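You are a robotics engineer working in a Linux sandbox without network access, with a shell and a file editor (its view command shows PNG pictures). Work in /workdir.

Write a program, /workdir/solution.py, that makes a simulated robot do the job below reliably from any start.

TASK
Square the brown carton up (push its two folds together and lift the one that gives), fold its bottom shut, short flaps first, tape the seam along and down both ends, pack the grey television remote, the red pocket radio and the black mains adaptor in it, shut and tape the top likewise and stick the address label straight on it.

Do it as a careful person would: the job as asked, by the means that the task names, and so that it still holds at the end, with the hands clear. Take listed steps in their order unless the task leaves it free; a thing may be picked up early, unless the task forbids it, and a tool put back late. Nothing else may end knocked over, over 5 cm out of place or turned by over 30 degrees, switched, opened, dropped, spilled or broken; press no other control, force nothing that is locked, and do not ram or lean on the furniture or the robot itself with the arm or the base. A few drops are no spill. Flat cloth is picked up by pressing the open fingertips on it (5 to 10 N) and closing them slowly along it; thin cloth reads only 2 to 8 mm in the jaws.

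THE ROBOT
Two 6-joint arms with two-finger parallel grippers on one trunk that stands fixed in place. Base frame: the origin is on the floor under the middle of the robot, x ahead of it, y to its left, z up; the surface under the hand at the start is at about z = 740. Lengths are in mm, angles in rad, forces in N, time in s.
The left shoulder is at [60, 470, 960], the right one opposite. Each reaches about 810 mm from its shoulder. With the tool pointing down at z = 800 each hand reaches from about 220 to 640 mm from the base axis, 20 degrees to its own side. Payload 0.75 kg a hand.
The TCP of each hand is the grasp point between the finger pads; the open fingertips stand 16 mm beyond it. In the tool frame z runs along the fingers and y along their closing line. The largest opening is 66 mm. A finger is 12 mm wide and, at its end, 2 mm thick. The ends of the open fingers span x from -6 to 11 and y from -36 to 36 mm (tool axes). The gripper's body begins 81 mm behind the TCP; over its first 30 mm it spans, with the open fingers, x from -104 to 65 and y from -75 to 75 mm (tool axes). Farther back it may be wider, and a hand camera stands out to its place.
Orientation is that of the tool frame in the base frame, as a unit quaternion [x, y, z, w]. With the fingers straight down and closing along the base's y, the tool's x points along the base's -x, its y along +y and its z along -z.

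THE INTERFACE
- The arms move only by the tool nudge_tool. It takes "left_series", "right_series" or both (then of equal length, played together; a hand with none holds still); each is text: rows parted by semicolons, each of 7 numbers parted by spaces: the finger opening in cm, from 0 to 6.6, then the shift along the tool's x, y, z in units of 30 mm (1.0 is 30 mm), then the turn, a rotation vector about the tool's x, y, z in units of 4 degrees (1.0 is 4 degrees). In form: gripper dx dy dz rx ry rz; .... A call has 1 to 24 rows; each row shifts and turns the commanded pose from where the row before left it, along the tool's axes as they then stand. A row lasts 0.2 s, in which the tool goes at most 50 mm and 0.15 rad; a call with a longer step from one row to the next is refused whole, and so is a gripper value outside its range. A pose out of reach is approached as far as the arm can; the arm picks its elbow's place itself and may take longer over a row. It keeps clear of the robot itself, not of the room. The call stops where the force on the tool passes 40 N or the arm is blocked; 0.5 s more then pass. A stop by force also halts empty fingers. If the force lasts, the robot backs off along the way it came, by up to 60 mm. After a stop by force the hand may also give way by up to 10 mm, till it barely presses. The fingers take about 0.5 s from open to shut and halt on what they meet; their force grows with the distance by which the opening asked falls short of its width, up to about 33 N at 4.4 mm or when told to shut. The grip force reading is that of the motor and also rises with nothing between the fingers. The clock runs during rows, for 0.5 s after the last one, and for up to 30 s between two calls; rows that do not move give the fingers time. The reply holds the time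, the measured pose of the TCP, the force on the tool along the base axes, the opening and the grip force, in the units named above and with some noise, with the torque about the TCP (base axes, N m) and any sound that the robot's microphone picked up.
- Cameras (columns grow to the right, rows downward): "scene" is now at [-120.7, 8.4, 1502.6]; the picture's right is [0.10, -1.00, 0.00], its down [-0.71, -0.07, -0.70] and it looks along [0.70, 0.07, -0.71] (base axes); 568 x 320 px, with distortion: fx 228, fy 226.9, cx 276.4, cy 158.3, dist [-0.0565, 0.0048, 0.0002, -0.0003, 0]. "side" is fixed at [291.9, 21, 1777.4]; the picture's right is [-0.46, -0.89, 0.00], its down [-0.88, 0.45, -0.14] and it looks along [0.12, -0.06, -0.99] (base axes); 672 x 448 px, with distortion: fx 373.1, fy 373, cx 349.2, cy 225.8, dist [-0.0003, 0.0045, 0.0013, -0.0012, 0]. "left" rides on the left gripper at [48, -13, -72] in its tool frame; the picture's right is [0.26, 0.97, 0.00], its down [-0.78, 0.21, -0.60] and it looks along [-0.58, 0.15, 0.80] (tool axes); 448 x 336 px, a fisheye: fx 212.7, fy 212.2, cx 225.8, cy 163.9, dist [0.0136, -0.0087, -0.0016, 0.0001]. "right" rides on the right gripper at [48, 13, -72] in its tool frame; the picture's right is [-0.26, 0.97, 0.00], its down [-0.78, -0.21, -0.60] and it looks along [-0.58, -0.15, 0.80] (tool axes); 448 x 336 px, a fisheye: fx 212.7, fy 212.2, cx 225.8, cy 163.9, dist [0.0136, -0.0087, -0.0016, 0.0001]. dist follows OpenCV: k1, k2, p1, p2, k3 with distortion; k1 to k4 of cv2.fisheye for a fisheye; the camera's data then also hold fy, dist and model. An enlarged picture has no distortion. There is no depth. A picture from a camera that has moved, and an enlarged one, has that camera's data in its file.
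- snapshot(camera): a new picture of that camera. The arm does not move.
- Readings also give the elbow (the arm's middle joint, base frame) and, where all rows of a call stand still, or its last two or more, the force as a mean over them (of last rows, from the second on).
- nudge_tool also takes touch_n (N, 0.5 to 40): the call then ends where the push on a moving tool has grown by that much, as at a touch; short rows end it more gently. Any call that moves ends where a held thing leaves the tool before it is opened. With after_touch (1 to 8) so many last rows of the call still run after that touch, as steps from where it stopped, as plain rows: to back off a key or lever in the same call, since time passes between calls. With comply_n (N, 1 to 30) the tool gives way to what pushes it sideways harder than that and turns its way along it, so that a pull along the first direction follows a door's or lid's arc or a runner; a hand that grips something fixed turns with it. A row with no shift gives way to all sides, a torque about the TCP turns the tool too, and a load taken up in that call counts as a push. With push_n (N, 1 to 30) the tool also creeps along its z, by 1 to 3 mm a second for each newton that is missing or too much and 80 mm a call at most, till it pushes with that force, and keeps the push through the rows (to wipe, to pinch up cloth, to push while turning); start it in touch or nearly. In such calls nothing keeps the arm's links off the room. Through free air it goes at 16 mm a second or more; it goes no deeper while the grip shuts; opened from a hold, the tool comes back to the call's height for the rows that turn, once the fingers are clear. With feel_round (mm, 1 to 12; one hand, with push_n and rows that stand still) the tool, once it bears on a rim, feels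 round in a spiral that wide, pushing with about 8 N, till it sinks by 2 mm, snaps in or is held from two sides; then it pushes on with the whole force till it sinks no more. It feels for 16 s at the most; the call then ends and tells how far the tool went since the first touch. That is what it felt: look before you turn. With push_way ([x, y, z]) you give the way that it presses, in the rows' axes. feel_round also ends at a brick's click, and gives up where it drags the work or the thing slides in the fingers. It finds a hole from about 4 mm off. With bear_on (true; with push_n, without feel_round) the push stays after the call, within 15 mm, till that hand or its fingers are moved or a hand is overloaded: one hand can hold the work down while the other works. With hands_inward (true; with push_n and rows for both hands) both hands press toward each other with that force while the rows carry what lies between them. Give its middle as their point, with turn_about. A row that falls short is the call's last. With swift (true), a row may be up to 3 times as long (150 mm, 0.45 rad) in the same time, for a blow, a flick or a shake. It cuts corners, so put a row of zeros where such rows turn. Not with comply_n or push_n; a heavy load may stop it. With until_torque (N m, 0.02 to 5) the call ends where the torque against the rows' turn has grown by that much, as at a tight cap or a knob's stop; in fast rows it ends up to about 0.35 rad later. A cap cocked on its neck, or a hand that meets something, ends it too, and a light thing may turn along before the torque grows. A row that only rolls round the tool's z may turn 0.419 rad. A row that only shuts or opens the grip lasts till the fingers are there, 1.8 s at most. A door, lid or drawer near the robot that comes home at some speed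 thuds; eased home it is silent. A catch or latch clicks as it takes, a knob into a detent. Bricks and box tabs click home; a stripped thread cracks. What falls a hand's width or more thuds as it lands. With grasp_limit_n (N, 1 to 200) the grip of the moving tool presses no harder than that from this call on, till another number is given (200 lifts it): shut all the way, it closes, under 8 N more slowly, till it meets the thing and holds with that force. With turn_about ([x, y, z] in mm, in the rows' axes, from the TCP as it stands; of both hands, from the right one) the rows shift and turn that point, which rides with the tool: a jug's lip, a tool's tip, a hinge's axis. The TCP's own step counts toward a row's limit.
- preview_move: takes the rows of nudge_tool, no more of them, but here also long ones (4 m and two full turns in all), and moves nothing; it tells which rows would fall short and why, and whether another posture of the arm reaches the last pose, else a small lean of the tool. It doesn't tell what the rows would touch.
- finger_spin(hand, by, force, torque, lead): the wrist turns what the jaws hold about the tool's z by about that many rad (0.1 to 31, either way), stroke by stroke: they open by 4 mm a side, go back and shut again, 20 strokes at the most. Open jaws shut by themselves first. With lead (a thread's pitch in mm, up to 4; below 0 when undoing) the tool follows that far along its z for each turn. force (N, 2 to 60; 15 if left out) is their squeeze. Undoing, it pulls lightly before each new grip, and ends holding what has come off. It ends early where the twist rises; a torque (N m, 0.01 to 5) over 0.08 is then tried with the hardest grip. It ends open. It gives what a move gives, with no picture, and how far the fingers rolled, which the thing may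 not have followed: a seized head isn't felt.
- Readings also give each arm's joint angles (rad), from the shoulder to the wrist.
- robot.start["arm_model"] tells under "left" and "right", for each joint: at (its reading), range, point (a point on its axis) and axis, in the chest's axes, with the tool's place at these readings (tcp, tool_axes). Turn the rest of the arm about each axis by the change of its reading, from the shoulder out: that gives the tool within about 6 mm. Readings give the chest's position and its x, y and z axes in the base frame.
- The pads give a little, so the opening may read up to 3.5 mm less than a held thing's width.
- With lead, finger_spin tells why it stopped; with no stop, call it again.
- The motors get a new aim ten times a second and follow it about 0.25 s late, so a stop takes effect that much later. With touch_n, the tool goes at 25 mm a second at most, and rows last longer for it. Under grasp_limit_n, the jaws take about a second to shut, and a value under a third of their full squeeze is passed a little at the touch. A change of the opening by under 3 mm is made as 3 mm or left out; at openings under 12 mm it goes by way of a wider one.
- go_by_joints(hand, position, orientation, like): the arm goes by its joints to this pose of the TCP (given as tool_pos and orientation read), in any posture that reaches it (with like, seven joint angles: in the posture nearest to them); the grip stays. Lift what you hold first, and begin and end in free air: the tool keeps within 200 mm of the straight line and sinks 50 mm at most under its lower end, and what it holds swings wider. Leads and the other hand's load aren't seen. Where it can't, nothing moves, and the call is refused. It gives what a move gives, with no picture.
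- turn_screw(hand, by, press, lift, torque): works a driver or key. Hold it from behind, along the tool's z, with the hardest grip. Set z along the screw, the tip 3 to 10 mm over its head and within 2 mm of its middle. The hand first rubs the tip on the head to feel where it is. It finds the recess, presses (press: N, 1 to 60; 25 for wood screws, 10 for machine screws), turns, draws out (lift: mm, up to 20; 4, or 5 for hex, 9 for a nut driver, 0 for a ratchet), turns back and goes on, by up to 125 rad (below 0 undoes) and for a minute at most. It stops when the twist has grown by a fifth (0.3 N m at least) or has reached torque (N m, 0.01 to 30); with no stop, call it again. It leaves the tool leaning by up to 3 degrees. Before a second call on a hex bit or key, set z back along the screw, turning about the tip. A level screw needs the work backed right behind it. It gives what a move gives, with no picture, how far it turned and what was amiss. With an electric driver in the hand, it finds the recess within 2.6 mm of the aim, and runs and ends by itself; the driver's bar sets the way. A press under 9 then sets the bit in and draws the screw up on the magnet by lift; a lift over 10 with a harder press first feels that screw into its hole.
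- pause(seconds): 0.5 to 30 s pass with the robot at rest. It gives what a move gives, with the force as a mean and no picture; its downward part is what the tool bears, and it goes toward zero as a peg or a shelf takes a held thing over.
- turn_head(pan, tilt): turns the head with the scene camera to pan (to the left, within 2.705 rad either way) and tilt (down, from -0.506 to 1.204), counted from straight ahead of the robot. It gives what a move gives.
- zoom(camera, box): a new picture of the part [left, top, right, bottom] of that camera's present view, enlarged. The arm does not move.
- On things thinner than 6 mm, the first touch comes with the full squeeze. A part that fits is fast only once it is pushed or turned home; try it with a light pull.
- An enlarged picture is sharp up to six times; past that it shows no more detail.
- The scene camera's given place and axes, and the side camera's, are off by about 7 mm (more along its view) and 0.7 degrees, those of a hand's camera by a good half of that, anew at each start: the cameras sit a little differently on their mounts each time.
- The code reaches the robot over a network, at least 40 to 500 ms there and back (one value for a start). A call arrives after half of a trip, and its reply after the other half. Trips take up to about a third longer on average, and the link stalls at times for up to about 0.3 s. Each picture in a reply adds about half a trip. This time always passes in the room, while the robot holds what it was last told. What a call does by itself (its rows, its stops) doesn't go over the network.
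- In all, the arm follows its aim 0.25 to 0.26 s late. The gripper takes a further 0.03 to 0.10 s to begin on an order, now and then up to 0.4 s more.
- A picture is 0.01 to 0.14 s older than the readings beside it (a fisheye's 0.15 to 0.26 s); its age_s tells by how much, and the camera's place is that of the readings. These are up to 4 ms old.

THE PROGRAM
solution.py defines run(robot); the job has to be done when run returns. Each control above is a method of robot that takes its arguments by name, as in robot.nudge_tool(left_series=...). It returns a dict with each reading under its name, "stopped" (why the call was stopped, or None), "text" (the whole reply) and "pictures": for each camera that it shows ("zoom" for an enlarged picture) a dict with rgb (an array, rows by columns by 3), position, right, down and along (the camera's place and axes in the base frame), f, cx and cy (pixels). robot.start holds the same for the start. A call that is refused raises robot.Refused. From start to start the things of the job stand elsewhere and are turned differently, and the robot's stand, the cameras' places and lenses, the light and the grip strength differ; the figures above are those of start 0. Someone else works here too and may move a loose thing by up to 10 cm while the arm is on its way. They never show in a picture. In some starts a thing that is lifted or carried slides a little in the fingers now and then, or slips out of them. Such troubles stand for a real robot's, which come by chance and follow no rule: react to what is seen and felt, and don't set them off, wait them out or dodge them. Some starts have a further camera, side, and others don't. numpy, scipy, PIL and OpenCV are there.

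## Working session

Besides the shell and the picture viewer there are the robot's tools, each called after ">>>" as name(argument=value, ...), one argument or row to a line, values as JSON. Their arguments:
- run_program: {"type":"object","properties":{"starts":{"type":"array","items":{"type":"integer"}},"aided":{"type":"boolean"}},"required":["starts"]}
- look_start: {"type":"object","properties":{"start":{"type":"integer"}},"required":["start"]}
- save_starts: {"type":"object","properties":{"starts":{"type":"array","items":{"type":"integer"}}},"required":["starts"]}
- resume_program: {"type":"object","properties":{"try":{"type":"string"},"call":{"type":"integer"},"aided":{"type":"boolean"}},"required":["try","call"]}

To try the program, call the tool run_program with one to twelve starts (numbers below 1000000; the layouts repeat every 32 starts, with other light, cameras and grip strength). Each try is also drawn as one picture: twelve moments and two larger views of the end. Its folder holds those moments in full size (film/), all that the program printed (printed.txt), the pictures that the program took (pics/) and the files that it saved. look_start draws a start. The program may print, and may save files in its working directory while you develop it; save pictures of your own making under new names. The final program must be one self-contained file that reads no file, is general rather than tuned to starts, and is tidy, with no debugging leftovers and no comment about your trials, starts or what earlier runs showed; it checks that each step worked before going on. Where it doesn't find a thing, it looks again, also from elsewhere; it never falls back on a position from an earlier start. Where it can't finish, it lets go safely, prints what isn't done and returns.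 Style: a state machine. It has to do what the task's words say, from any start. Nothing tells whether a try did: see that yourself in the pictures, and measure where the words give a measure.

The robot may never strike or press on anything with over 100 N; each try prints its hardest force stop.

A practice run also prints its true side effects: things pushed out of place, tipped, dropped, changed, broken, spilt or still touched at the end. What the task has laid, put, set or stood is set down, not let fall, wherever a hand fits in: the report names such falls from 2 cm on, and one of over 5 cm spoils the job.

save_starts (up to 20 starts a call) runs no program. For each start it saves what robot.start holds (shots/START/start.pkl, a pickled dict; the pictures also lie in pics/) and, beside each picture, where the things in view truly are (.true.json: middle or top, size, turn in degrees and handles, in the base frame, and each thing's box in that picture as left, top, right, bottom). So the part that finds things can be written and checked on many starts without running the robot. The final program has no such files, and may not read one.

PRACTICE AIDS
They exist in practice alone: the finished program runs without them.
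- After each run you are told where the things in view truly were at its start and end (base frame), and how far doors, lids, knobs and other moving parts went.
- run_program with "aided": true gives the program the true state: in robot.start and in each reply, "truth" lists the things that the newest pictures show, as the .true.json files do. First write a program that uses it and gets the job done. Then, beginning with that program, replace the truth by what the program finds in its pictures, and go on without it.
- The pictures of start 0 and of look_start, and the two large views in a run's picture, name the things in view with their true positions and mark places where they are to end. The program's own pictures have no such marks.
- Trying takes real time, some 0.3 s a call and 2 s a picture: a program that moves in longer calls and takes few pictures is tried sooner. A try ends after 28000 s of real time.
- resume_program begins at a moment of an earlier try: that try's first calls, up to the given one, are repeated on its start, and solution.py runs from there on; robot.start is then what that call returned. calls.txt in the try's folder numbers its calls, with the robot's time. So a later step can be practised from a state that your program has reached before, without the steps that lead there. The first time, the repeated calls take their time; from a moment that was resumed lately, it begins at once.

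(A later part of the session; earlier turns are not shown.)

```bash
cd /workdir && cat src/b_things.py src/c_vision.py src/d_eyes.py
```

```text
# ---------------------------------------------------------------- the things of the job

HALF_LONG, HALF_WIDE = 113.5, 78.5
CARD, WALL, FLAP = 3.5, 92.0, 75.5
ITEMS = {'remote': (150, 44, 20), 'radio': (105, 56, 28), 'adaptor': (76, 46, 30)}
# In the carton: across, turn, height over the floor, the hand's lean. Only the flat remote lies under the short flaps.
STOWED = {'remote': (36, 0, 0, 15), 'adaptor': (-26, 0, 0, -12), 'radio': (-11, -90, 30, 0)}
GRIP = (0, 0, 9)
GUN_GRIP = np.array([-200.0, 34, -7])
GUN_TO_TOOL = np.diag([-1.0, 1, -1]) @ rot(Y, 22)
GUN_MASS, GUN_WEIGHT = np.array([80.0, 15, 0]), 3.8
ROLLER = 12.0


class Place:
    """A level frame: its origin, u along the thing and away from the robot, v to the left."""

    def __init__(self, origin, yaw):
        self.origin = np.array(origin, float)
        self.yaw = yaw
        self.u, self.v = heading(yaw), heading(yaw + 90)

    def at(self, along=0.0, across=0.0, up=0.0):
        return self.origin + along * self.u + across * self.v + up * Z

    def local(self, p):
        return (p - self.origin) @ np.array([self.u, self.v, Z]).T

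    def grid(self, alongs, acrosses, up=0.0):
        return np.array([self.at(along, across, up) for along in alongs for across in acrosses])

    def distance(self, points, length, width):
        """From the nearest of the points to a rectangle about the origin, seen from above."""
        return np.linalg.norm(np.maximum(0, abs(self.local(points)[:, :2]) - [length / 2, width / 2]), axis=1).min()


def holding_gun(roller, axes):
    """The tool pose for a pose of the gun, whose axes run to its nose, to its roll and along its roller."""
    return roller + axes @ GUN_GRIP, axes @ GUN_TO_TOOL


def gun_axes(travel, lean):
    """The gun nose down, with the nose leading by lean degrees along the way that it travels."""
    nose, roll = travel * sind(lean) - Z * cosd(lean), -travel * cosd(lean) - Z * sind(lean)
    return np.stack([nose, roll, np.cross(nose, roll)], 1)


# ---------------------------------------------------------------- pictures

class View:
    """A picture and its camera: a fisheye, or a pinhole for an enlarged picture."""

    def __init__(self, picture, camera, joints=None):
        self.rgb, self.camera, self.joints = np.asarray(picture['rgb']), camera, joints
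        self.focal = np.array([picture['f'], picture.get('fy', picture['f'])])
        self.centre = np.array([picture['cx'], picture['cy']])
        self.bulge = np.r_[picture['dist'][::-1], 1] if picture.get('model') == 'fisheye' else None
        self.given = np.array(picture['position'], float), np.array([picture[k] for k in ('right', 'down', 'along')], float).T
        self.position, self.axes = self.given
        self.slopes = {}

    def correct(self, errors):
        """Puts the camera where it truly was, given its shift, its turn and, on a hand, the joints' offsets."""
        error = errors[self.camera]
        position, axes = self.given
        turn = Rotation.from_rotvec(error[3:6]).as_matrix()
        if self.joints is None:
            self.position, self.axes = position + error[:3], turn @ axes
        else:
            (p0, a0), (p1, a1) = forward(self.camera, self.joints), forward(self.camera, self.joints + error[6:])
            self.position, self.axes = p1 + a1 @ (a0.T @ (position - p0) + error[:3]), a1 @ turn @ a0.T @ axes
        return self

    def pixels(self, points):
        seen = (points - self.position) @ self.axes
        if self.bulge is None:
            return seen[..., :2] / seen[..., 2:] * self.focal + self.centre
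        off = np.linalg.norm(seen[..., :2], axis=-1, keepdims=True) + 1e-9
        angle = np.arctan2(off, seen[..., 2:])
        return seen[..., :2] / off * angle * np.polyval(self.bulge, angle**2) * self.focal + self.centre

    def rays(self, pixels):
        """Unit directions in the camera's own axes."""
        flat = (pixels - self.centre) / self.focal
        off = np.linalg.norm(flat, axis=1, keepdims=True) + 1e-9
        angle = np.arctan(off) if self.bulge is None else off
        for _ in range(0 if self.bulge is None else 8):
            angle = off / np.polyval(self.bulge, angle**2)
        return np.c_[flat / off * np.sin(angle), np.cos(angle)]

    def colours(self, points):
        """What the picture shows at a grid of points; black outside it."""
        pixels = self.pixels(points).astype(np.float32)
        return cv2.remap(self.rgb, pixels[..., 0], pixels[..., 1], cv2.INTER_LINEAR).astype(float)

    def edges(self, pieces, blur):
        """From 0 to 1, how clearly an edge runs along each straight piece, given by its two ends."""
        if blur not in self.slopes:
            fine = cv2.resize(np.log(self.rgb.astype(np.float32) + 25), None, fx=2, fy=2, interpolation=cv2.INTER_CUBIC)
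            fine = cv2.GaussianBlur(fine, (0, 0), 2 * blur)
            slope = np.stack(np.gradient(fine, axis=(1, 0)), 2) * 5 * np.hypot(blur, 0.8)
            self.slopes[blur] = np.pad(slope[1:-1, 1:-1], ((1, 1), (1, 1), (0, 0), (0, 0)))
        slope = self.slopes[blur]
        ends = (2 * self.pixels(pieces) + 1).astype(np.float32)
        run = ends[..., 1, :] - ends[..., 0, :]
        mean = 0
        for part in 0.1, 0.3, 0.5, 0.7, 0.9:
            spot = np.clip((ends[..., 0, :] + part * run).astype(int), 0, np.array(slope.shape[1::-1]) - 1)
            mean = mean + slope[spot[..., 1], spot[..., 0]] / 5
        run = (run / (np.linalg.norm(run, axis=-1, keepdims=True) + 1e-6))[..., None]
        across = np.linalg.norm(mean[..., 0, :] * run[..., 1, :] - mean[..., 1, :] * run[..., 0, :], axis=-1)
        along = np.linalg.norm((mean * run).sum(-2), axis=-1)
        strength = np.maximum(0, across - along)
        return strength / (strength + 0.15)


# ---------------------------------------------------------------- self-calibration

HAND_ERROR = np.r_[4, 4, 4, np.array([0.5, 0.5, 0.5, 1.2, 0.5, 0.7, 3, 3, 3]) * DEG]
USUAL_ERROR = np.r_[HAND_ERROR, HAND_ERROR, 7, 7, 7, np.full(3, 0.7 * DEG)]


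def matches(views):
    """Rows of two views' numbers and the rays along which they see the same detail."""
    sift, features, found = cv2.SIFT_create(1200, contrastThreshold=0.02), [], []
    for view in views:
        points, looks = sift.detectAndCompute(cv2.cvtColor(view.rgb, cv2.COLOR_RGB2GRAY), None)
        require(len(points) > 1, 'the %s camera shows nothing' % view.camera)
        pixels = np.array([point.pt for point in points]) - 0.25
        features.append((pixels, np.sqrt(looks / looks.sum(1, keepdims=True)), view.rays(pixels)))
    for i, j in itertools.combinations(range(len(views)), 2):
        (pixels_a, looks_a, rays_a), (pixels_b, looks_b, rays_b) = features[i], features[j]
        base = views[j].position - views[i].position
        if np.linalg.norm(base) < 20:
            continue
        alike = looks_a @ looks_b.T
        two = np.argpartition(-alike, 1, 1)[:, :2]
        apart, partner = np.sqrt(2 - 2 * np.take_along_axis(alike, two, 1).clip(max=1)), two[:, 0]
        sure = (apart[:, 0] < 0.75 * apart[:, 1]) & (alike.argmax(0)[partner] == np.arange(len(alike)))
        if views[i].camera == views[j].camera:
            sure &= np.linalg.norm(pixels_a - pixels_b[partner], axis=1) > 4
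        rays_a, rays_b = rays_a[sure], rays_b[partner[sure]]
        a, b = rays_a @ views[i].axes.T, rays_b @ views[j].axes.T
        cos = (a * b).sum(1)
        depth = np.array([a @ base - cos * (b @ base), cos * (a @ base) - b @ base]) / (1 - cos**2 + 1e-9)
        gap = np.linalg.norm(depth[0, :, None] * a - depth[1, :, None] * b - base, axis=1)
        meet = (depth.min(0) > 120) & (depth.max(0) < 1500) & (gap < 15 + 0.14 * depth.min(0))
        found.append(np.c_[np.tile([i, j], (meet.sum(), 1)), rays_a[meet], rays_b[meet]])
    return np.vstack(found)


def camera_errors(views):
    """The errors of joints and camera mounts with which the rays meet best, and how many pairs then do."""
    pairs = matches(views)
    i, j = pairs[:, :2].T.astype(int)

    def errors(x):
        return dict(zip(HANDS + ('scene',), np.split(x * USUAL_ERROR, (12, 24))))

    def misses(x):
        for view in views:
            view.correct(errors(x))
        places, axes = np.array([view.position for view in views]), np.array([view.axes for view in views])
        a, b = np.einsum('nij,nj->ni', axes[i], pairs[:, 2:5]), np.einsum('nij,nj->ni', axes[j], pairs[:, 5:])
        base = places[j] - places[i]
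        return 212 * (np.cross(a, b) * base).sum(1) / np.sqrt((np.cross(base, a)**2 + np.cross(base, b)**2).sum(1))

    x = np.zeros(len(USUAL_ERROR))
    for scale in np.repeat([10, 4, 1.5, 0.6], 3):
        miss = misses(x)
        weight = 0.25 / (scale**2 + miss**2)
        change = np.stack([(misses(x + step) - miss) * 1000 for step in np.eye(len(x)) / 1000], 1)
        x = x - np.linalg.solve(change.T @ (change * weight[:, None]) + np.eye(len(x)), change.T @ (weight * miss) + x)
    return errors(x), (abs(misses(x)) < 1).sum()


# ---------------------------------------------------------------- outlines

def line(*corners, piece=35):
    """The straight pieces of a line through the corners."""
    pieces = []
    for a, b in zip(corners, corners[1:]):
        points = np.linspace(a, b, max(1, round(np.linalg.norm(np.subtract(a, b)) / piece)) + 1)
        pieces += zip(points, points[1:])
    return np.array(pieces)


def rectangle(length, width, up, piece=35):
    return line(*[(length * a / 2, width * b / 2, up) for a, b in ((1, 1), (1, -1), (-1, -1), (-1, 1), (1, 1))], piece=piece)


def circle(centre, radius):
    return line(*[np.array(centre) + radius * heading(angle) for angle in range(0, 361, 30)])


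def placed(pieces, poses):
    """An outline at each of the poses: x, y, z and yaw."""
    cos, sin = cosd(poses[:, 3, None, None]), sind(poses[:, 3, None, None])
    along, across, up = np.moveaxis(pieces, -1, 0)
    return np.stack([along * cos - across * sin, along * sin + across * cos, up + 0 * cos], -1) + poses[:, None, None, :3]


def match(views, pieces, poses, blur):
    return np.concatenate([np.mean([view.edges(placed(pieces, some), blur).mean(-1) for view in views], 0)
                           for some in np.array_split(poses, 1 + len(poses) // 2000)])


def nearby(pose, reach, step, turn, turn_step):
    shifts, turns = (size * np.arange(-(most // size), most // size + 1) for most, size in ((reach, step), (turn, turn_step)))
    return pose + np.array(list(itertools.product(shifts, shifts, [0], turns)))


def locate(views, pieces, guess, reach, turn):
    """The place within reach and turn of the guess where an outline fits the pictures best, and how well it does."""
    per_mm = DEG * np.linalg.norm(pieces[..., :2], axis=-1).max()
    poses = nearby(np.r_[guess.origin, guess.yaw], reach, 4, turn, 4 / per_mm)
    scores, fits = match(views, pieces, poses, 2), []
    for _ in range(5):
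        pose = poses[scores.argmax()]
        scores[(abs(poses - pose) < [7, 7, 1, 7 / per_mm]).all(1)] = 0
        for step, blur in (1.2, 1.2), (0.4, 0.7):
            close = nearby(pose, 3.1 * step, step, 3.1 * step / per_mm, step / per_mm)
            fine = match(views, pieces, close, blur)
            pose = close[fine.argmax()]
        fits.append((fine.max(), *pose))
    score, *origin, yaw = max(fits)
    return Place(origin, yaw), score


# ---------------------------------------------------------------- finding things

# Postures in which the hand cameras see the bench from many sides, with the wrists turned in many ways.
SURVEY = {'left': [[0.75, 0.69, 0.86, 0.07, 1.81, -0.43], [0.82, 0.71, 0.84, -0.33, 1.86, -0.97],
                   [0.12, -0.15, 2.07, 0.88, 1.42, -0.94], [0.16, -0.06, 2.2, 0.81, 0.98, -1.67],
                   [0.48, -0.3, 2.12, -0.25, 0.37, -2.18], [1.39, -0.41, 2.36, -1.02, 1.37, -0.13],
                   [1.2, 0.07, 1.9, -0.4, 1.04, 0.42]],
          'right': [[1.29, 0.09, 2.05, -0.71, 1.47, 0.67], [0.82, 0.65, 1.23, -0.66, 1.76, -0.77],
                    [-0.07, 0.18, 1.79, 0.27, 1.25, -1.79], [-0.36, -0.63, 2.7, 0.74, 0.8, -1.98],
                    [0.89, -1.07, 2.67, -0.88, 1.11, -1.15], [-0.28, -0.41, 2.06, 0.37, 1.68, -0.62],
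                    [0.71, -0.39, 2.55, 0.93, 0.39, -0.2]]}
BENCH = (640, -300, 830), (600, 10, 770), (380, 20, 750), (400, -330, 750)


class Eyes:
    """Takes pictures and finds the things in them."""

    def __init__(self, arms):
        self.arms = arms
        self.errors = dict(left=np.zeros(12), right=np.zeros(12), scene=np.zeros(6))
        self.scene = None

    def snapshot(self, camera):
        picture = self.arms.call('snapshot', camera=camera)['pictures'][camera]
        return View(picture, camera, self.arms.read(camera) if camera in HANDS else None).correct(self.errors)

    def look(self, point, size):
        """An enlarged scene picture that is about size mm wide and high at a point."""
        scene = self.scene
        half = size / 2 * scene.focal / ((point - scene.position) @ scene.axes[:, 2])
        middle = scene.pixels(np.array(point, float))
        box = np.clip(np.r_[middle - half, middle + half], 0, np.tile(scene.rgb.shape[1::-1], 2))
        picture = self.arms.call('zoom', camera='scene', box=[int(side) for side in box])['pictures']['zoom']
        return View(picture, 'scene').correct(self.errors)

    def calibrate(self):
        """Finds the joints' offsets and the cameras' true places from pictures of the bench."""
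        arms, views = self.arms, []
        arms.call('turn_head', pan=-0.25, tilt=0.85)
        for postures_ in zip(*SURVEY.values()):
            paths = {h: swing(arms.aim[h], np.array(q)) for h, q in zip(HANDS, postures_)}
            arms.play({h: path + path[-1:] * 2 for h, path in paths.items()}, dict.fromkeys(HANDS, 66))
            views += [self.snapshot(h) for h in HANDS]
        arms.park()
        self.scene = self.snapshot('scene')
        views += [self.look(point, 480) for point in BENCH]
        errors, meeting = camera_errors(views)
        require(meeting > 400, 'the pictures do not agree')
        self.errors = errors
        self.scene.correct(errors)
        for h in HANDS:
            arms.aim[h] = arms.aim[h] + errors[h][6:] - arms.offset[h]
            arms.offset[h] = errors[h][6:]
```

```bash
cd /workdir && cat src/e_job.py
```

```text
# ---------------------------------------------------------------- the job

class Job:
    """The state machine. Each state is a method that does one step, checks it and names the next state."""

    def __init__(self, robot):
        self.arms = Arms(robot)
        self.eyes = Eyes(self.arms)
        self.state = 'survey'
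        self.upright = False
        self.packed = []
        self.feeder = self.site = self.box = self.gun = None

    def rim(self):
        """The height of the upper long flaps' hinges."""
        return TABLE + WALL + (CARD if self.upright else FLAP)

    def find_box(self):
        self.box = self.eyes.box(self.rim())
        return self.box

    def survey(self):
        self.eyes.calibrate()
        self.arms.park()
        feeder = self.eyes.feeder()
        self.feeder = feeder
        self.site = self.free_site(-175)
        return 'square'

    def free_site(self, leftmost):
        """Where the carton is to stand: before the label feeder and clear of the things that go into it."""
        outlines = [self.eyes.item(name).grid((-size[0] / 2, size[0] / 2), (-size[1] / 2,)) for name, size in ITEMS.items()]
        site = Place([max(self.feeder.origin[0] - 280, 350 if self.upright else 0), leftmost, TABLE], -10)
        room = site.local(np.concatenate(outlines))[:, 1].min() - HALF_WIDE - 22
        return Place(site.origin + min(0, room) * Y, site.yaw)

    def square(self):
        """The left hand backs one fold. The right pushes the other, lifts it and leads it over, past upright."""
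        arms, flat = self.arms, self.eyes.flat()
        pusher = leaning(flat.v, 11, flat.v)

        def left(across, up, tilt):
            return by_tip(flat.at(0, 110 + across, up), leaning(-flat.v, tilt, -flat.u))

        def right(across, up):
            return by_tip(flat.at(0, across - 260, up), pusher)

        def arc(angle, up=0):
            return right((160.5 if angle < 70 else 163.5) - 140 * cosd(angle), 140.5 * sind(angle) + up)

        arms.fly({'left': left(12, 60, 14), 'right': right(-2, 60)}, {'left': 40, 'right': 21})
        arms.move({'left': [left(12, 12, 14)], 'right': [right(-2, 14)]}, speed=80)
        arms.creep({'left': [left(12, -2, 14)], 'right': [right(-2, 1)]})
        arms.go('right', right(22, 1), right(30, 9), right(30, 31), right(32, 41), speed=40, steady=True)
        rise = ((25, 20, 0), (40, 28, 1), (55, 34, 3), (68, 38, 8), (78, 42, 16), (88, 46, 24), (96, 48, 28))
        arms.move({'right': [arc(angle) for angle, _, _ in rise],
                   'left': [left(12 - 0.15 * up, 2 + up, tilt) for _, tilt, up in rise]}, speed=70)
        arms.go('right', arc(96, -5))
        arms.go('left', left(82, 80, 48), left(150, 180, 35))
        arms.go('right', *[arc(angle) for angle in (100, 110, 120, 130)], speed=70)
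        arms.call('pause', seconds=7)
        arms.go('right', *[arc(angle, 8) for angle in (120, 110, 100, 90, 80)], speed=60)
        arms.shift('right', 100 * Z - 10 * flat.v)
        arms.park()
        return 'stand'

    def stand(self):
        """Takes the lying tube by its upper bottom flap and stands it on its top flaps."""
        arms, tube = self.arms, self.eyes.tube()
        pivot, goal = tube.at(121), self.site.at(0, HALF_WIDE)

        def pose(part, tip, back=0):
            axes = rot(Z, tube.yaw + (self.site.yaw - 90 - tube.yaw) * part) @ rot(Y, tip)
            p = pivot + (goal - pivot) * min(1, 1.5 * part) + axes @ [-211 - back, 0, 155.3]
            return p, axes @ frame(rot(Y, 15 - tip / 6) @ X, -Z)

        def raised(pose, by):
            return pose[0] + by * Z, pose[1]

        arms.fly({'right': raised(pose(0, 0, 70), 120)}, {'right': 50})
        arms.go('right', pose(0, 0, 70))
        arms.creep({'right': [pose(0, 0)]}, speed=90)
        arms.grip('right', 0)
        arms.go('right', *[raised(pose(*step), 8) for step in ((0, 15), (0.15, 30), (0.4, 45), (0.65, 58), (0.85, 68), (1, 76))])
        arms.go('right', pose(1, 83))
        arms.creep({'right': [pose(1, 90)]})
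        arms.grip('right', 40)
        arms.shift('right', 90 * Z)
        arms.park('right')
        return 'fold_short'

    def fold_short(self):
        for end in (-1, 1):
            self.crease_short(self.find_box(), end)
            self.arms.park('right')
        return 'fold_long'

    def crease_short(self, box, end):
        """Turns a short flap in by pinching it, lays it flat and then overbends it, so that it stays down."""
        arms, out = self.arms, end * box.u
        lean = 0.12 if end > 0 else 0
        hinge = box.at(110 * end, 8 + 70 * lean, -4.5)

        def axes(tilt):
            return frame(out * sind(tilt) - Z * cosd(tilt) + lean * box.v, -box.u)

        def on_flap(angle, radius, tilt, opening, up=0):
            face = hinge + radius * (Z * cosd(angle) - out * sind(angle)) + CARD * (out * cosd(angle) + Z * sind(angle))
            return by_tip(face - opening / 2 * (out * cosd(tilt) + Z * sind(tilt)) + up * Z, axes(tilt))

        def over(inward, up):
            return by_tip(hinge - inward * out + up * Z, axes(0))

        def creep(*poses, grip=None):
            arms.creep({'right': poses}, None if grip is None else {'right': grip})

        arms.fly({'right': over(0, 100)}, {'right': 50})
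        creep(over(-2, 52))
        arms.grip('right', 0)
        creep(*[on_flap(angle, 52, angle, CARD, -1) for angle in (8, 16, 25)])
        creep(*[on_flap(angle, 52, angle, CARD, -2) for angle in (33, 41, 50)])
        creep(on_flap(53, 52, 42, 24, -2), grip=24)
        creep(on_flap(60, 52, 30, 45, -2), grip=45)
        creep(on_flap(70, 50, 0, 45))
        creep(on_flap(85, 48, 0, 45), on_flap(105, 46, 0, 45))
        arms.go('right', over(60, 30), over(45, 80), over(10, 80), grip=52)
        arms.go('right', over(10, 10), speed=90)
        creep(over(12, -23))
        arms.go('right', over(8, -23), grip=21, steady=True)
        arms.call('pause', seconds=18)
        arms.grip('right', 44)
        arms.go('right', over(14, 100))

    def beside_flap(self, box, hand, angle, off=0.0, radius=55):
        """The pose with a fingertip on the outer face of a long flap, or off it."""
        side = 1 if hand == 'left' else -1
        tip = box.at(0, side * (75 - radius * sind(angle) + (9.5 + off) * cosd(angle)), radius * cosd(angle) + CARD * sind(angle))
        if hand == 'right':
            return by_tip(tip, leaning(box.v, 35, box.u))
        axes = self.holder(box)
        return by_tip(tip + 30 * axes[:, 1] - 20 * box.u, axes)

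    @staticmethod
    def holder(box):
        """The left hand's axes for work on the carton's lid."""
        towards = heading(box.yaw - 55)
        return leaning(towards, 40, np.cross(Z, towards))

    def fold_long(self):
        """Both hands fold the long flaps at once. The left then holds them down, a finger on each."""
        arms, box = self.arms, self.find_box()

        def both(*steps):
            return {h: [self.beside_flap(box, h, *step) for step in steps] for h in HANDS}

        first = -40 if self.upright else 0
        clear = {h: poses[0] for h, poses in both((first, 35)).items()}
        arms.fly({h: (p + 50 * Z, axes) for h, (p, axes) in clear.items()}, {'left': 60, 'right': 50})
        arms.move(both((first, 35), (first, 12)))
        for angle in range(first + 20, 81, 20):
            arms.creep(both((angle - 10,), (angle,)), speed=70)
        arms.creep({'left': [self.beside_flap(box, 'left', 82)], 'right': [self.beside_flap(box, 'right', 94)]})
        arms.creep({'left': [by_tip(box.at(-70, 0, 12), self.holder(box))]})
        arms.creep({'left': [by_tip(box.at(-70, 0, 5), self.holder(box))]})
        arms.press({'left': -14 * Z})
        arms.shift('right', 60 * Z - 40 * box.v)
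        arms.park('right')
        return 'take_gun'

    def gun_way(self):
        """Tool poses from the gun lying in its place to the gun hanging nose down just over the table."""
        poses = []
        for part in np.linspace(0, 1, 13):
            axes = rot(Z, self.gun.yaw + (-95 - self.gun.yaw) * part) @ rot(Y, 90 * part)
            roller = self.gun.origin + (np.array([self.site.origin[0] + 55, -440, 0]) - self.gun.origin) * part
            height = TABLE + 30 * cosd(90 * part) + ROLLER * sind(90 * part) + 25 * max(0, part - 0.6)
            poses.append(holding_gun(at_height(roller, height), axes))
        return poses

    def take_gun(self):
        arms = self.arms
        self.gun = self.eyes.gun()
        way = self.gun_way()
        p, axes = way[0]
        arms.fly({'right': (p + 90 * Z, axes)}, {'right': 66})
        arms.shift('right', -30 * Z)
        self.eyes.gun('right')
        arms.shift('right', -30 * Z)
        arms.creep({'right': [way[0]]})
        arms.grip('right', 0, rows=4)
        arms.go('right', *way[1:])
        arms.shift('right', 220 * Z)
        self.eyes.gun('right')
        return 'tape'

    def roller(self):
        p, axes = self.arms.pose('right')
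        return p - axes @ GUN_TO_TOOL.T @ GUN_GRIP

    def bearing(self, normal):
        """The force with which a surface bears the roller, from the torque on the wrist less the gun's weight."""
        p, axes = self.arms.pose('right')
        weight = np.cross(axes @ GUN_TO_TOOL.T @ GUN_MASS, -GUN_WEIGHT * Z)
        torque = 1000 * np.array(self.arms.reply['right_wrist_torque']) - weight
        return torque @ axes[:, 2] / (np.cross(self.roller() - p, normal) @ axes[:, 2])

    def tape(self):
        """Rolls the tape up the far end, along the seam and down the near end, and cuts it there."""
        arms, box = self.arms, self.find_box()
        lid = Place(box.at(up=CARD), box.yaw)

        def gun(along, up, lean):
            return holding_gun(lid.at(along, 0, up), gun_axes(-lid.u, lean))

        def roll(*steps):
            arms.go('right', *[gun(*step) for step in steps], speed=50, spin=25, steady=True)

        def where():
            return lid.local(self.roller())[::2]

        def bear(spot, lean, normal, way, force, most):
            """Rolls to a spot and pushes on along a way till the roller bears with that force. Gives the new spot."""
            roll((*spot, lean))
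            for _ in range(4):
                step = min(10, most, 6 * (force - self.bearing(normal)))
                if step < 2:
                    break
                spot, most = spot + step * unit(way), most - step
                roll((*spot, lean))
            return spot

        out = HALF_LONG + ROLLER
        arms.go('right', gun(out + 28, 70, 15), gun(out + 22, -40, 15))
        arms.creep({'right': [gun(out + 10, -50, 15)]})
        far = bear((out - 22, -50), 15, lid.u, (-1, 0), 4, 18)[0]
        roll((far, -20, 15))
        top, landing = 6, where()[0] - 14
        for _ in range(12):
            roll((far, top, 15))
            ahead = where()[0] - landing
            if ahead < 1.5:
                break
            if self.bearing(lid.u) > 1.2:
                top += 3.5
            else:
                far, top = far - min(ahead, 8), top + 1
        top = bear((far - 3, top - 20), 15, Z, (0, -1), 5, 12)[1]
        require(where()[1] > 0, 'the roller is not on the lid')
        top = bear((55, top), 15, Z, (0, -1), 5, 6)[1]
        roll((35, top, 12))
        axes = self.holder(box)
        arms.shift('left', 45 * Z)
        arms.go('left', by_tip(lid.at(25, 58, 45), axes), by_tip(lid.at(25, 58, 14), axes), grip=20)
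        arms.creep({'left': [by_tip(lid.at(25, 58, 2), axes)]})
        arms.press({'left': -16 * Z})
        roll((-15, top, -15))
        top = bear((-55, top), -40, Z, (0, -1), 5, 10)[1]
        top = bear((-90, top), -48, Z, (0, -1), 5, 6)[1]
        for near in np.arange(2, -40, -6) - out:
            roll((near, top, -53))
            if self.bearing(Z) < 1.2:
                break
        roll((near - 5, top - 2, -56), (min(near - 2, -out - 4), -20, -58))
        require(where()[1] < -10, 'the roller has not come off the lid')
        spot = bear((14 - out, -12), -58, -lid.u, (1, 0.5), 4.2, 22)

        def depth():
            """The gun gives in the jaws, so that the roller sits lower by as much as the wall holds it back."""
            along, up = where()
            return up - 1.3 * max(0, along + out)

        for _ in range(2):
            spot = spot + np.array([0, max(-45, -60 - depth())])
            roll((*spot, -58))
        pivot = np.array([-out, -60])
        arms.heard('snap')
        for tilt in (10, 18, 25, 32):
            turned = pivot + rz(-tilt * DEG)[:2, :2] @ (spot - pivot)
            roll((*turned, tilt - 58))
            if arms.heard('snap'):
                break
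        roll((-out - 12, -55, tilt - 58))
        arms.shift('right', 110 * Z)
        arms.shift('left', 70 * Z)
        arms.park('left')
        return 'return_gun'

    def return_gun(self):
        arms = self.arms
        way = self.gun_way()[::-1]
        p, axes = way[0]
        arms.go('right', (p + (self.rim() + 50 - TABLE) * Z, axes))
        arms.go('right', (p + 15 * Z, axes))
        arms.creep({'right': way[:1]})
        arms.go('right', *way[1:], steady=True)
        arms.grip('right', 66, rows=4)
        arms.shift('right', 90 * Z)
        arms.park('right')
        return 'take_label' if self.upright else 'turn_over'

    def turn_over(self):
        """The hands press the long walls between them. The left is the pivot, while the right rolls the carton over."""
        arms, box = self.arms, self.find_box()
        self.upright = True
        self.site = self.free_site(-195)

        def hands(off, *steps):
            poses = {h: [] for h in HANDS}
            for roll, clear in steps:
                part, tilt = roll / 180, 86 + roll / 18
                height = HALF_LONG * sind(roll) + max(106 * cosd(roll), -65 * cosd(roll)) + clear
                axis = Place(at_height(box.origin + (self.site.origin - box.origin) * part, TABLE + height),
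                             box.yaw + (self.site.yaw - box.yaw) * part)
                rolled = rot(Z, axis.yaw) @ rot(Y, 15 - roll) @ leaning(Y, tilt, X)
                poses['left'].append(by_tip(axis.at(0, HALF_WIDE + off + 3, 4), leaning(-axis.v, 62, axis.u)))
                poses['right'].append(by_tip(axis.at(0, -HALF_WIDE - off), rolled))
            return poses

        def squeeze():
            return sum(side * (arms.pose(h)[0] - arms.target(h)[0]) @ box.v for h, side in zip(HANDS, (1, -1)))

        arms.fly({h: poses[0] for h, poses in hands(50, (0, 110)).items()}, {'left': 0, 'right': 64})
        arms.move(hands(25, (0, 3)))
        arms.creep(hands(8, (0, 0)))
        off = -2
        for _ in range(4):
            arms.move(hands(off, (0, 0)), speed=30, steady=True)
            if squeeze() > 9:
                break
            off -= (11 - squeeze()) / 2
        arms.move(hands(off, (0, 25)), speed=80, steady=True)
        for rolls in np.arange(15, 181, 15).reshape(6, 2):
            arms.move(hands(off, *[(roll, 22) for roll in rolls]), speed=100, spin=30, steady=True)
        arms.move(hands(off, (180, -1)), speed=40, steady=True)
        arms.move(hands(22, (180, 4)), speed=60)
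        arms.move(hands(45, (180, 130)))
        arms.park()
        return 'spread'

    def spread(self):
        """Bends the long flaps outward, which makes room for the hand."""
        arms, box = self.arms, self.find_box()

        def both(*steps):
            return {h: [self.beside_flap(box, h, angle * part, *rest) for angle, *rest in steps] for h, part in zip(HANDS, (0.72, 1))}

        inside = {h: poses[0] for h, poses in both((0, -38)).items()}
        arms.fly({h: (p + 60 * Z, axes) for h, (p, axes) in inside.items()}, {'left': 60, 'right': 50})
        arms.move(both((0, -38)))
        arms.move(both((-15, -22), (-30, -22), (-45, -22, 50), (-60, -30, 45)), speed=60)
        arms.call('pause', seconds=2)
        arms.move({h: [(arms.target(h)[0] + 110 * Z, arms.target(h)[1])] for h in HANDS})
        arms.park()
        return 'pack'

    def way_to(self, hand, item, along, twist, tilt):
        """Tool poses down to a grip on a thing beside the carton, keeping off the edge of its open flap."""
        place = Place(item.at(along), item.yaw + twist)
        across = self.box.local(place.origin)[1]
        entry = place.origin + np.sign(across) * max(0, 188 - abs(across)) * self.box.v
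        high = entry + (205 * Z - 50 * self.box.v if hand == 'right' else 140 * Z)
        tips = high, entry + 120 * Z, entry + 45 * Z, place.at(up=45), place.at(up=7)
        return [by_tip(tip, leaning(place.u, tilt, place.v)) for tip in tips]

    def pack(self):
        """The right hand stows what it can take, and the left passes it the rest. The radio goes in last, on top."""
        items = {name: self.eyes.item(name) for name in ITEMS if name not in self.packed}
        if not items:
            return 'fold_short'
        box = self.find_box()

        def clear(name, points):
            return all(items[other].distance(points, *ITEMS[other][:2]) > 3 for other in items if other != name)

        def takes(hand, name, item, along, twist, tilt):
            fingers = Place(item.at(along), item.yaw + twist).grid((-10 - tilt / 2, 0, 10), (-40, -33, 33, 40))
            return clear(name, fingers) and all(postures(hand, *pose, spare=8) for pose in self.way_to(hand, item, along, twist, tilt))

        def relays(name):
            length, width, _ = ITEMS[name]
            for across, ahead in itertools.product((195, 210, 180, 165, 225, 240), (0, 20, 40, 60)):
                relay = Place(at_height(box.at(length / 2 - 115 + ahead, across), TABLE), 0)
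                outline = relay.grid(np.linspace(-length, length, 16) / 2, (-width / 2 - 10, 0, width / 2 + 10))
                if clear(name, outline) and takes('right', name, relay, *GRIP):
                    yield relay

        due = sorted(items.keys() - {'radio'} or items, key=lambda name: items[name].origin[1] + 0.5 * items[name].origin[0])
        in_the_way = [name for name in items if name not in due and box.local(items[name].origin)[1] > 0]
        for names in due, in_the_way:
            for name in names:
                if takes('right', name, items[name], *GRIP):
                    if name in due:
                        self.stow(name, items[name])
                    else:
                        self.shift_item('right', name, items[name], GRIP, Place(at_height(box.at(10, -205), TABLE), 0))
                    return 'pack'
            for off, name, twist, tilt in itertools.product((0, 0.1, -0.1, 0.2, -0.2, 0.3, -0.3), names, (0, -12, -24), (0, 10, 20, 30, 38)):
                grip = off * ITEMS[name][0], twist, tilt
                if (ITEMS[name][1] < 50 or not twist) and takes('left', name, items[name], *grip):
                    for relay in relays(name):
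                        if takes('left', name, relay, grip[0], 0, tilt):
                            self.shift_item('left', name, items[name], grip, relay)
                            return 'pack'
        raise Trouble('there is no room to take the things')

    def pick(self, hand, name, item, grip):
        """Takes a thing across its width and lifts it. Gives the fingertips' height over its underside and the way back."""
        arms = self.arms
        way = self.way_to(hand, item, *grip)
        arms.fly({hand: way[0]}, {hand: 66})
        arms.go(hand, way[1])
        seen = self.eyes.item(name, hand)
        require(np.linalg.norm(seen.origin - item.origin) < 15, 'the %s has been moved' % name)
        way = self.way_to(hand, seen, *grip)
        arms.go(hand, *way[2:4])
        arms.settle(hand, within=1.5)
        arms.creep({hand: way[4:]})
        height = arms.tip(hand)[2] - TABLE
        require(height < ITEMS[name][2] - 6, 'a finger is not down beside the %s' % name)
        arms.grip(hand, 0, rows=4)
        arms.go(hand, *way[3:1:-1])
        self.check_hold(hand, name)
        return height, way[1::-1]

    def check_hold(self, hand, name):
        require(abs(self.arms.width(hand) + 1.5 - ITEMS[name][1]) < 6, 'the %s is not in the jaws' % name)

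    def shift_item(self, hand, name, item, grip, spot):
        arms = self.arms
        height, way_back = self.pick(hand, name, item, grip)
        way = self.way_to(hand, spot, grip[0], 0, grip[2])
        over_carton = way_back + way[:2] if hand == 'right' else []
        arms.go(hand, *over_carton, *way[2:4])
        self.check_hold(hand, name)
        arms.creep({hand: [by_tip(spot.at(grip[0], 0, height - 1), way[4][1])]})
        arms.grip(hand, 66)
        arms.go(hand, *way[3::-1])
        arms.park(hand)

    def stow(self, name, item):
        arms = self.arms
        across, turn, bed, lean = STOWED[name]
        height, way_back = self.pick('right', name, item, GRIP)
        floor = Place(at_height(self.box.origin, TABLE + 2 * CARD), self.box.yaw)
        axes = rot(floor.u, lean) @ rot(Z, turn) @ leaning(floor.u, GRIP[2], floor.v)
        down = [by_tip(floor.at(0, across * part, up), axes) for part, up in ((0.6, 200), (0.8, 100), (1, 35 + bed))]
        arms.go('right', *way_back, down[0])
        self.check_hold('right', name)
        arms.go('right', *down[1:], speed=90)
        arms.creep({'right': [by_tip(floor.at(0, across, bed + height + abs(lean) / 3), axes)]}, speed=40)
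        arms.grip('right', min(66, ITEMS[name][1] + 12))
        arms.go('right', *down[::-1])
        arms.park('right')
        self.packed.append(name)

    def take_label(self):
        """Gets a finger under the end that stands out from the feeder, bends that end up, pinches it and peels."""
        arms, label = self.arms, self.eyes.label()
        self.find_box()
        axes = leaning(label.u, 35, -label.u)

        def under(bend, opening, back=0.0, up=0.0):
            end = label.at(22 * (1 - cosd(bend)) - 57 - back, 0, 22 * sind(bend) + up)
            return by_tip(end + 14 * axes[:, 2] - opening / 2 * axes[:, 1], axes)

        arms.fly({'right': under(0, 30, 40, 100)}, {'right': 30})
        arms.go('right', under(0, 30, 22, 20))
        arms.creep({'right': [under(0, 30, 18)]})
        arms.creep({'right': [under(0, 30)]})
        arms.creep({'right': [under(20, 30), under(35, 30), under(50, 30)]}, speed=30)
        arms.creep({'right': [under(50, 0, 0, 2)]}, {'right': 0}, speed=30)
        arms.grip('right', 0)
        arms.go('right', under(50, 0, -5, 20), under(50, 0, -20, 90), under(50, 0, 10, 140), speed=50)
        return 'stick_label'

    def label_place(self):
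        return Place(self.box.at(0, 27, CARD), self.box.yaw)

    def stick_label(self):
        """Sets the label's free end on the lid, lays the rest down towards the robot and draws the fingers off."""
        arms, spot = self.arms, self.label_place()

        def holding(along, up, tilt=58):
            return by_tip(spot.at(along, 0, up), leaning(spot.u, tilt, -spot.u))

        arms.go('right', holding(30, 130, 35), holding(-5, 95))
        for angles in (45,), (60, 74), (86,):
            arms.creep({'right': [holding(62 - 99 * sind(angle), 99 * cosd(angle) + 2) for angle in angles]})
        arms.grip('right', 12)
        arms.creep({'right': [holding(-48, 11), holding(-75, 11)]}, speed=40)
        arms.shift('right', 70 * Z)
        return 'press_label'

    def press_label(self):
        """Presses the label on, spot by spot, along its sides and along its middle."""
        arms, spot = self.arms, self.label_place()

        def on(along, up):
            return by_tip(spot.at(along, 0, up), leaning(spot.u, 0, spot.v))

        arms.fly({'right': on(0, 70)}, {'right': 56})
        for opening in 56, 18:
            arms.go('right', on(0, 15), grip=opening)
            arms.creep({'right': [on(0, -3)]})
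            arms.press({'right': -9 * Z})
            along = 0
            for following in 16, 32, 48, -16, -32, -48:
                arms.go('right', on(along, 18), on(following, 18), on(following, -3), on(following, -3), steady=True)
                along = following
            arms.go('right', on(along, 20))
        arms.go('right', on(0, 120))
        arms.park()
        return 'done'
```

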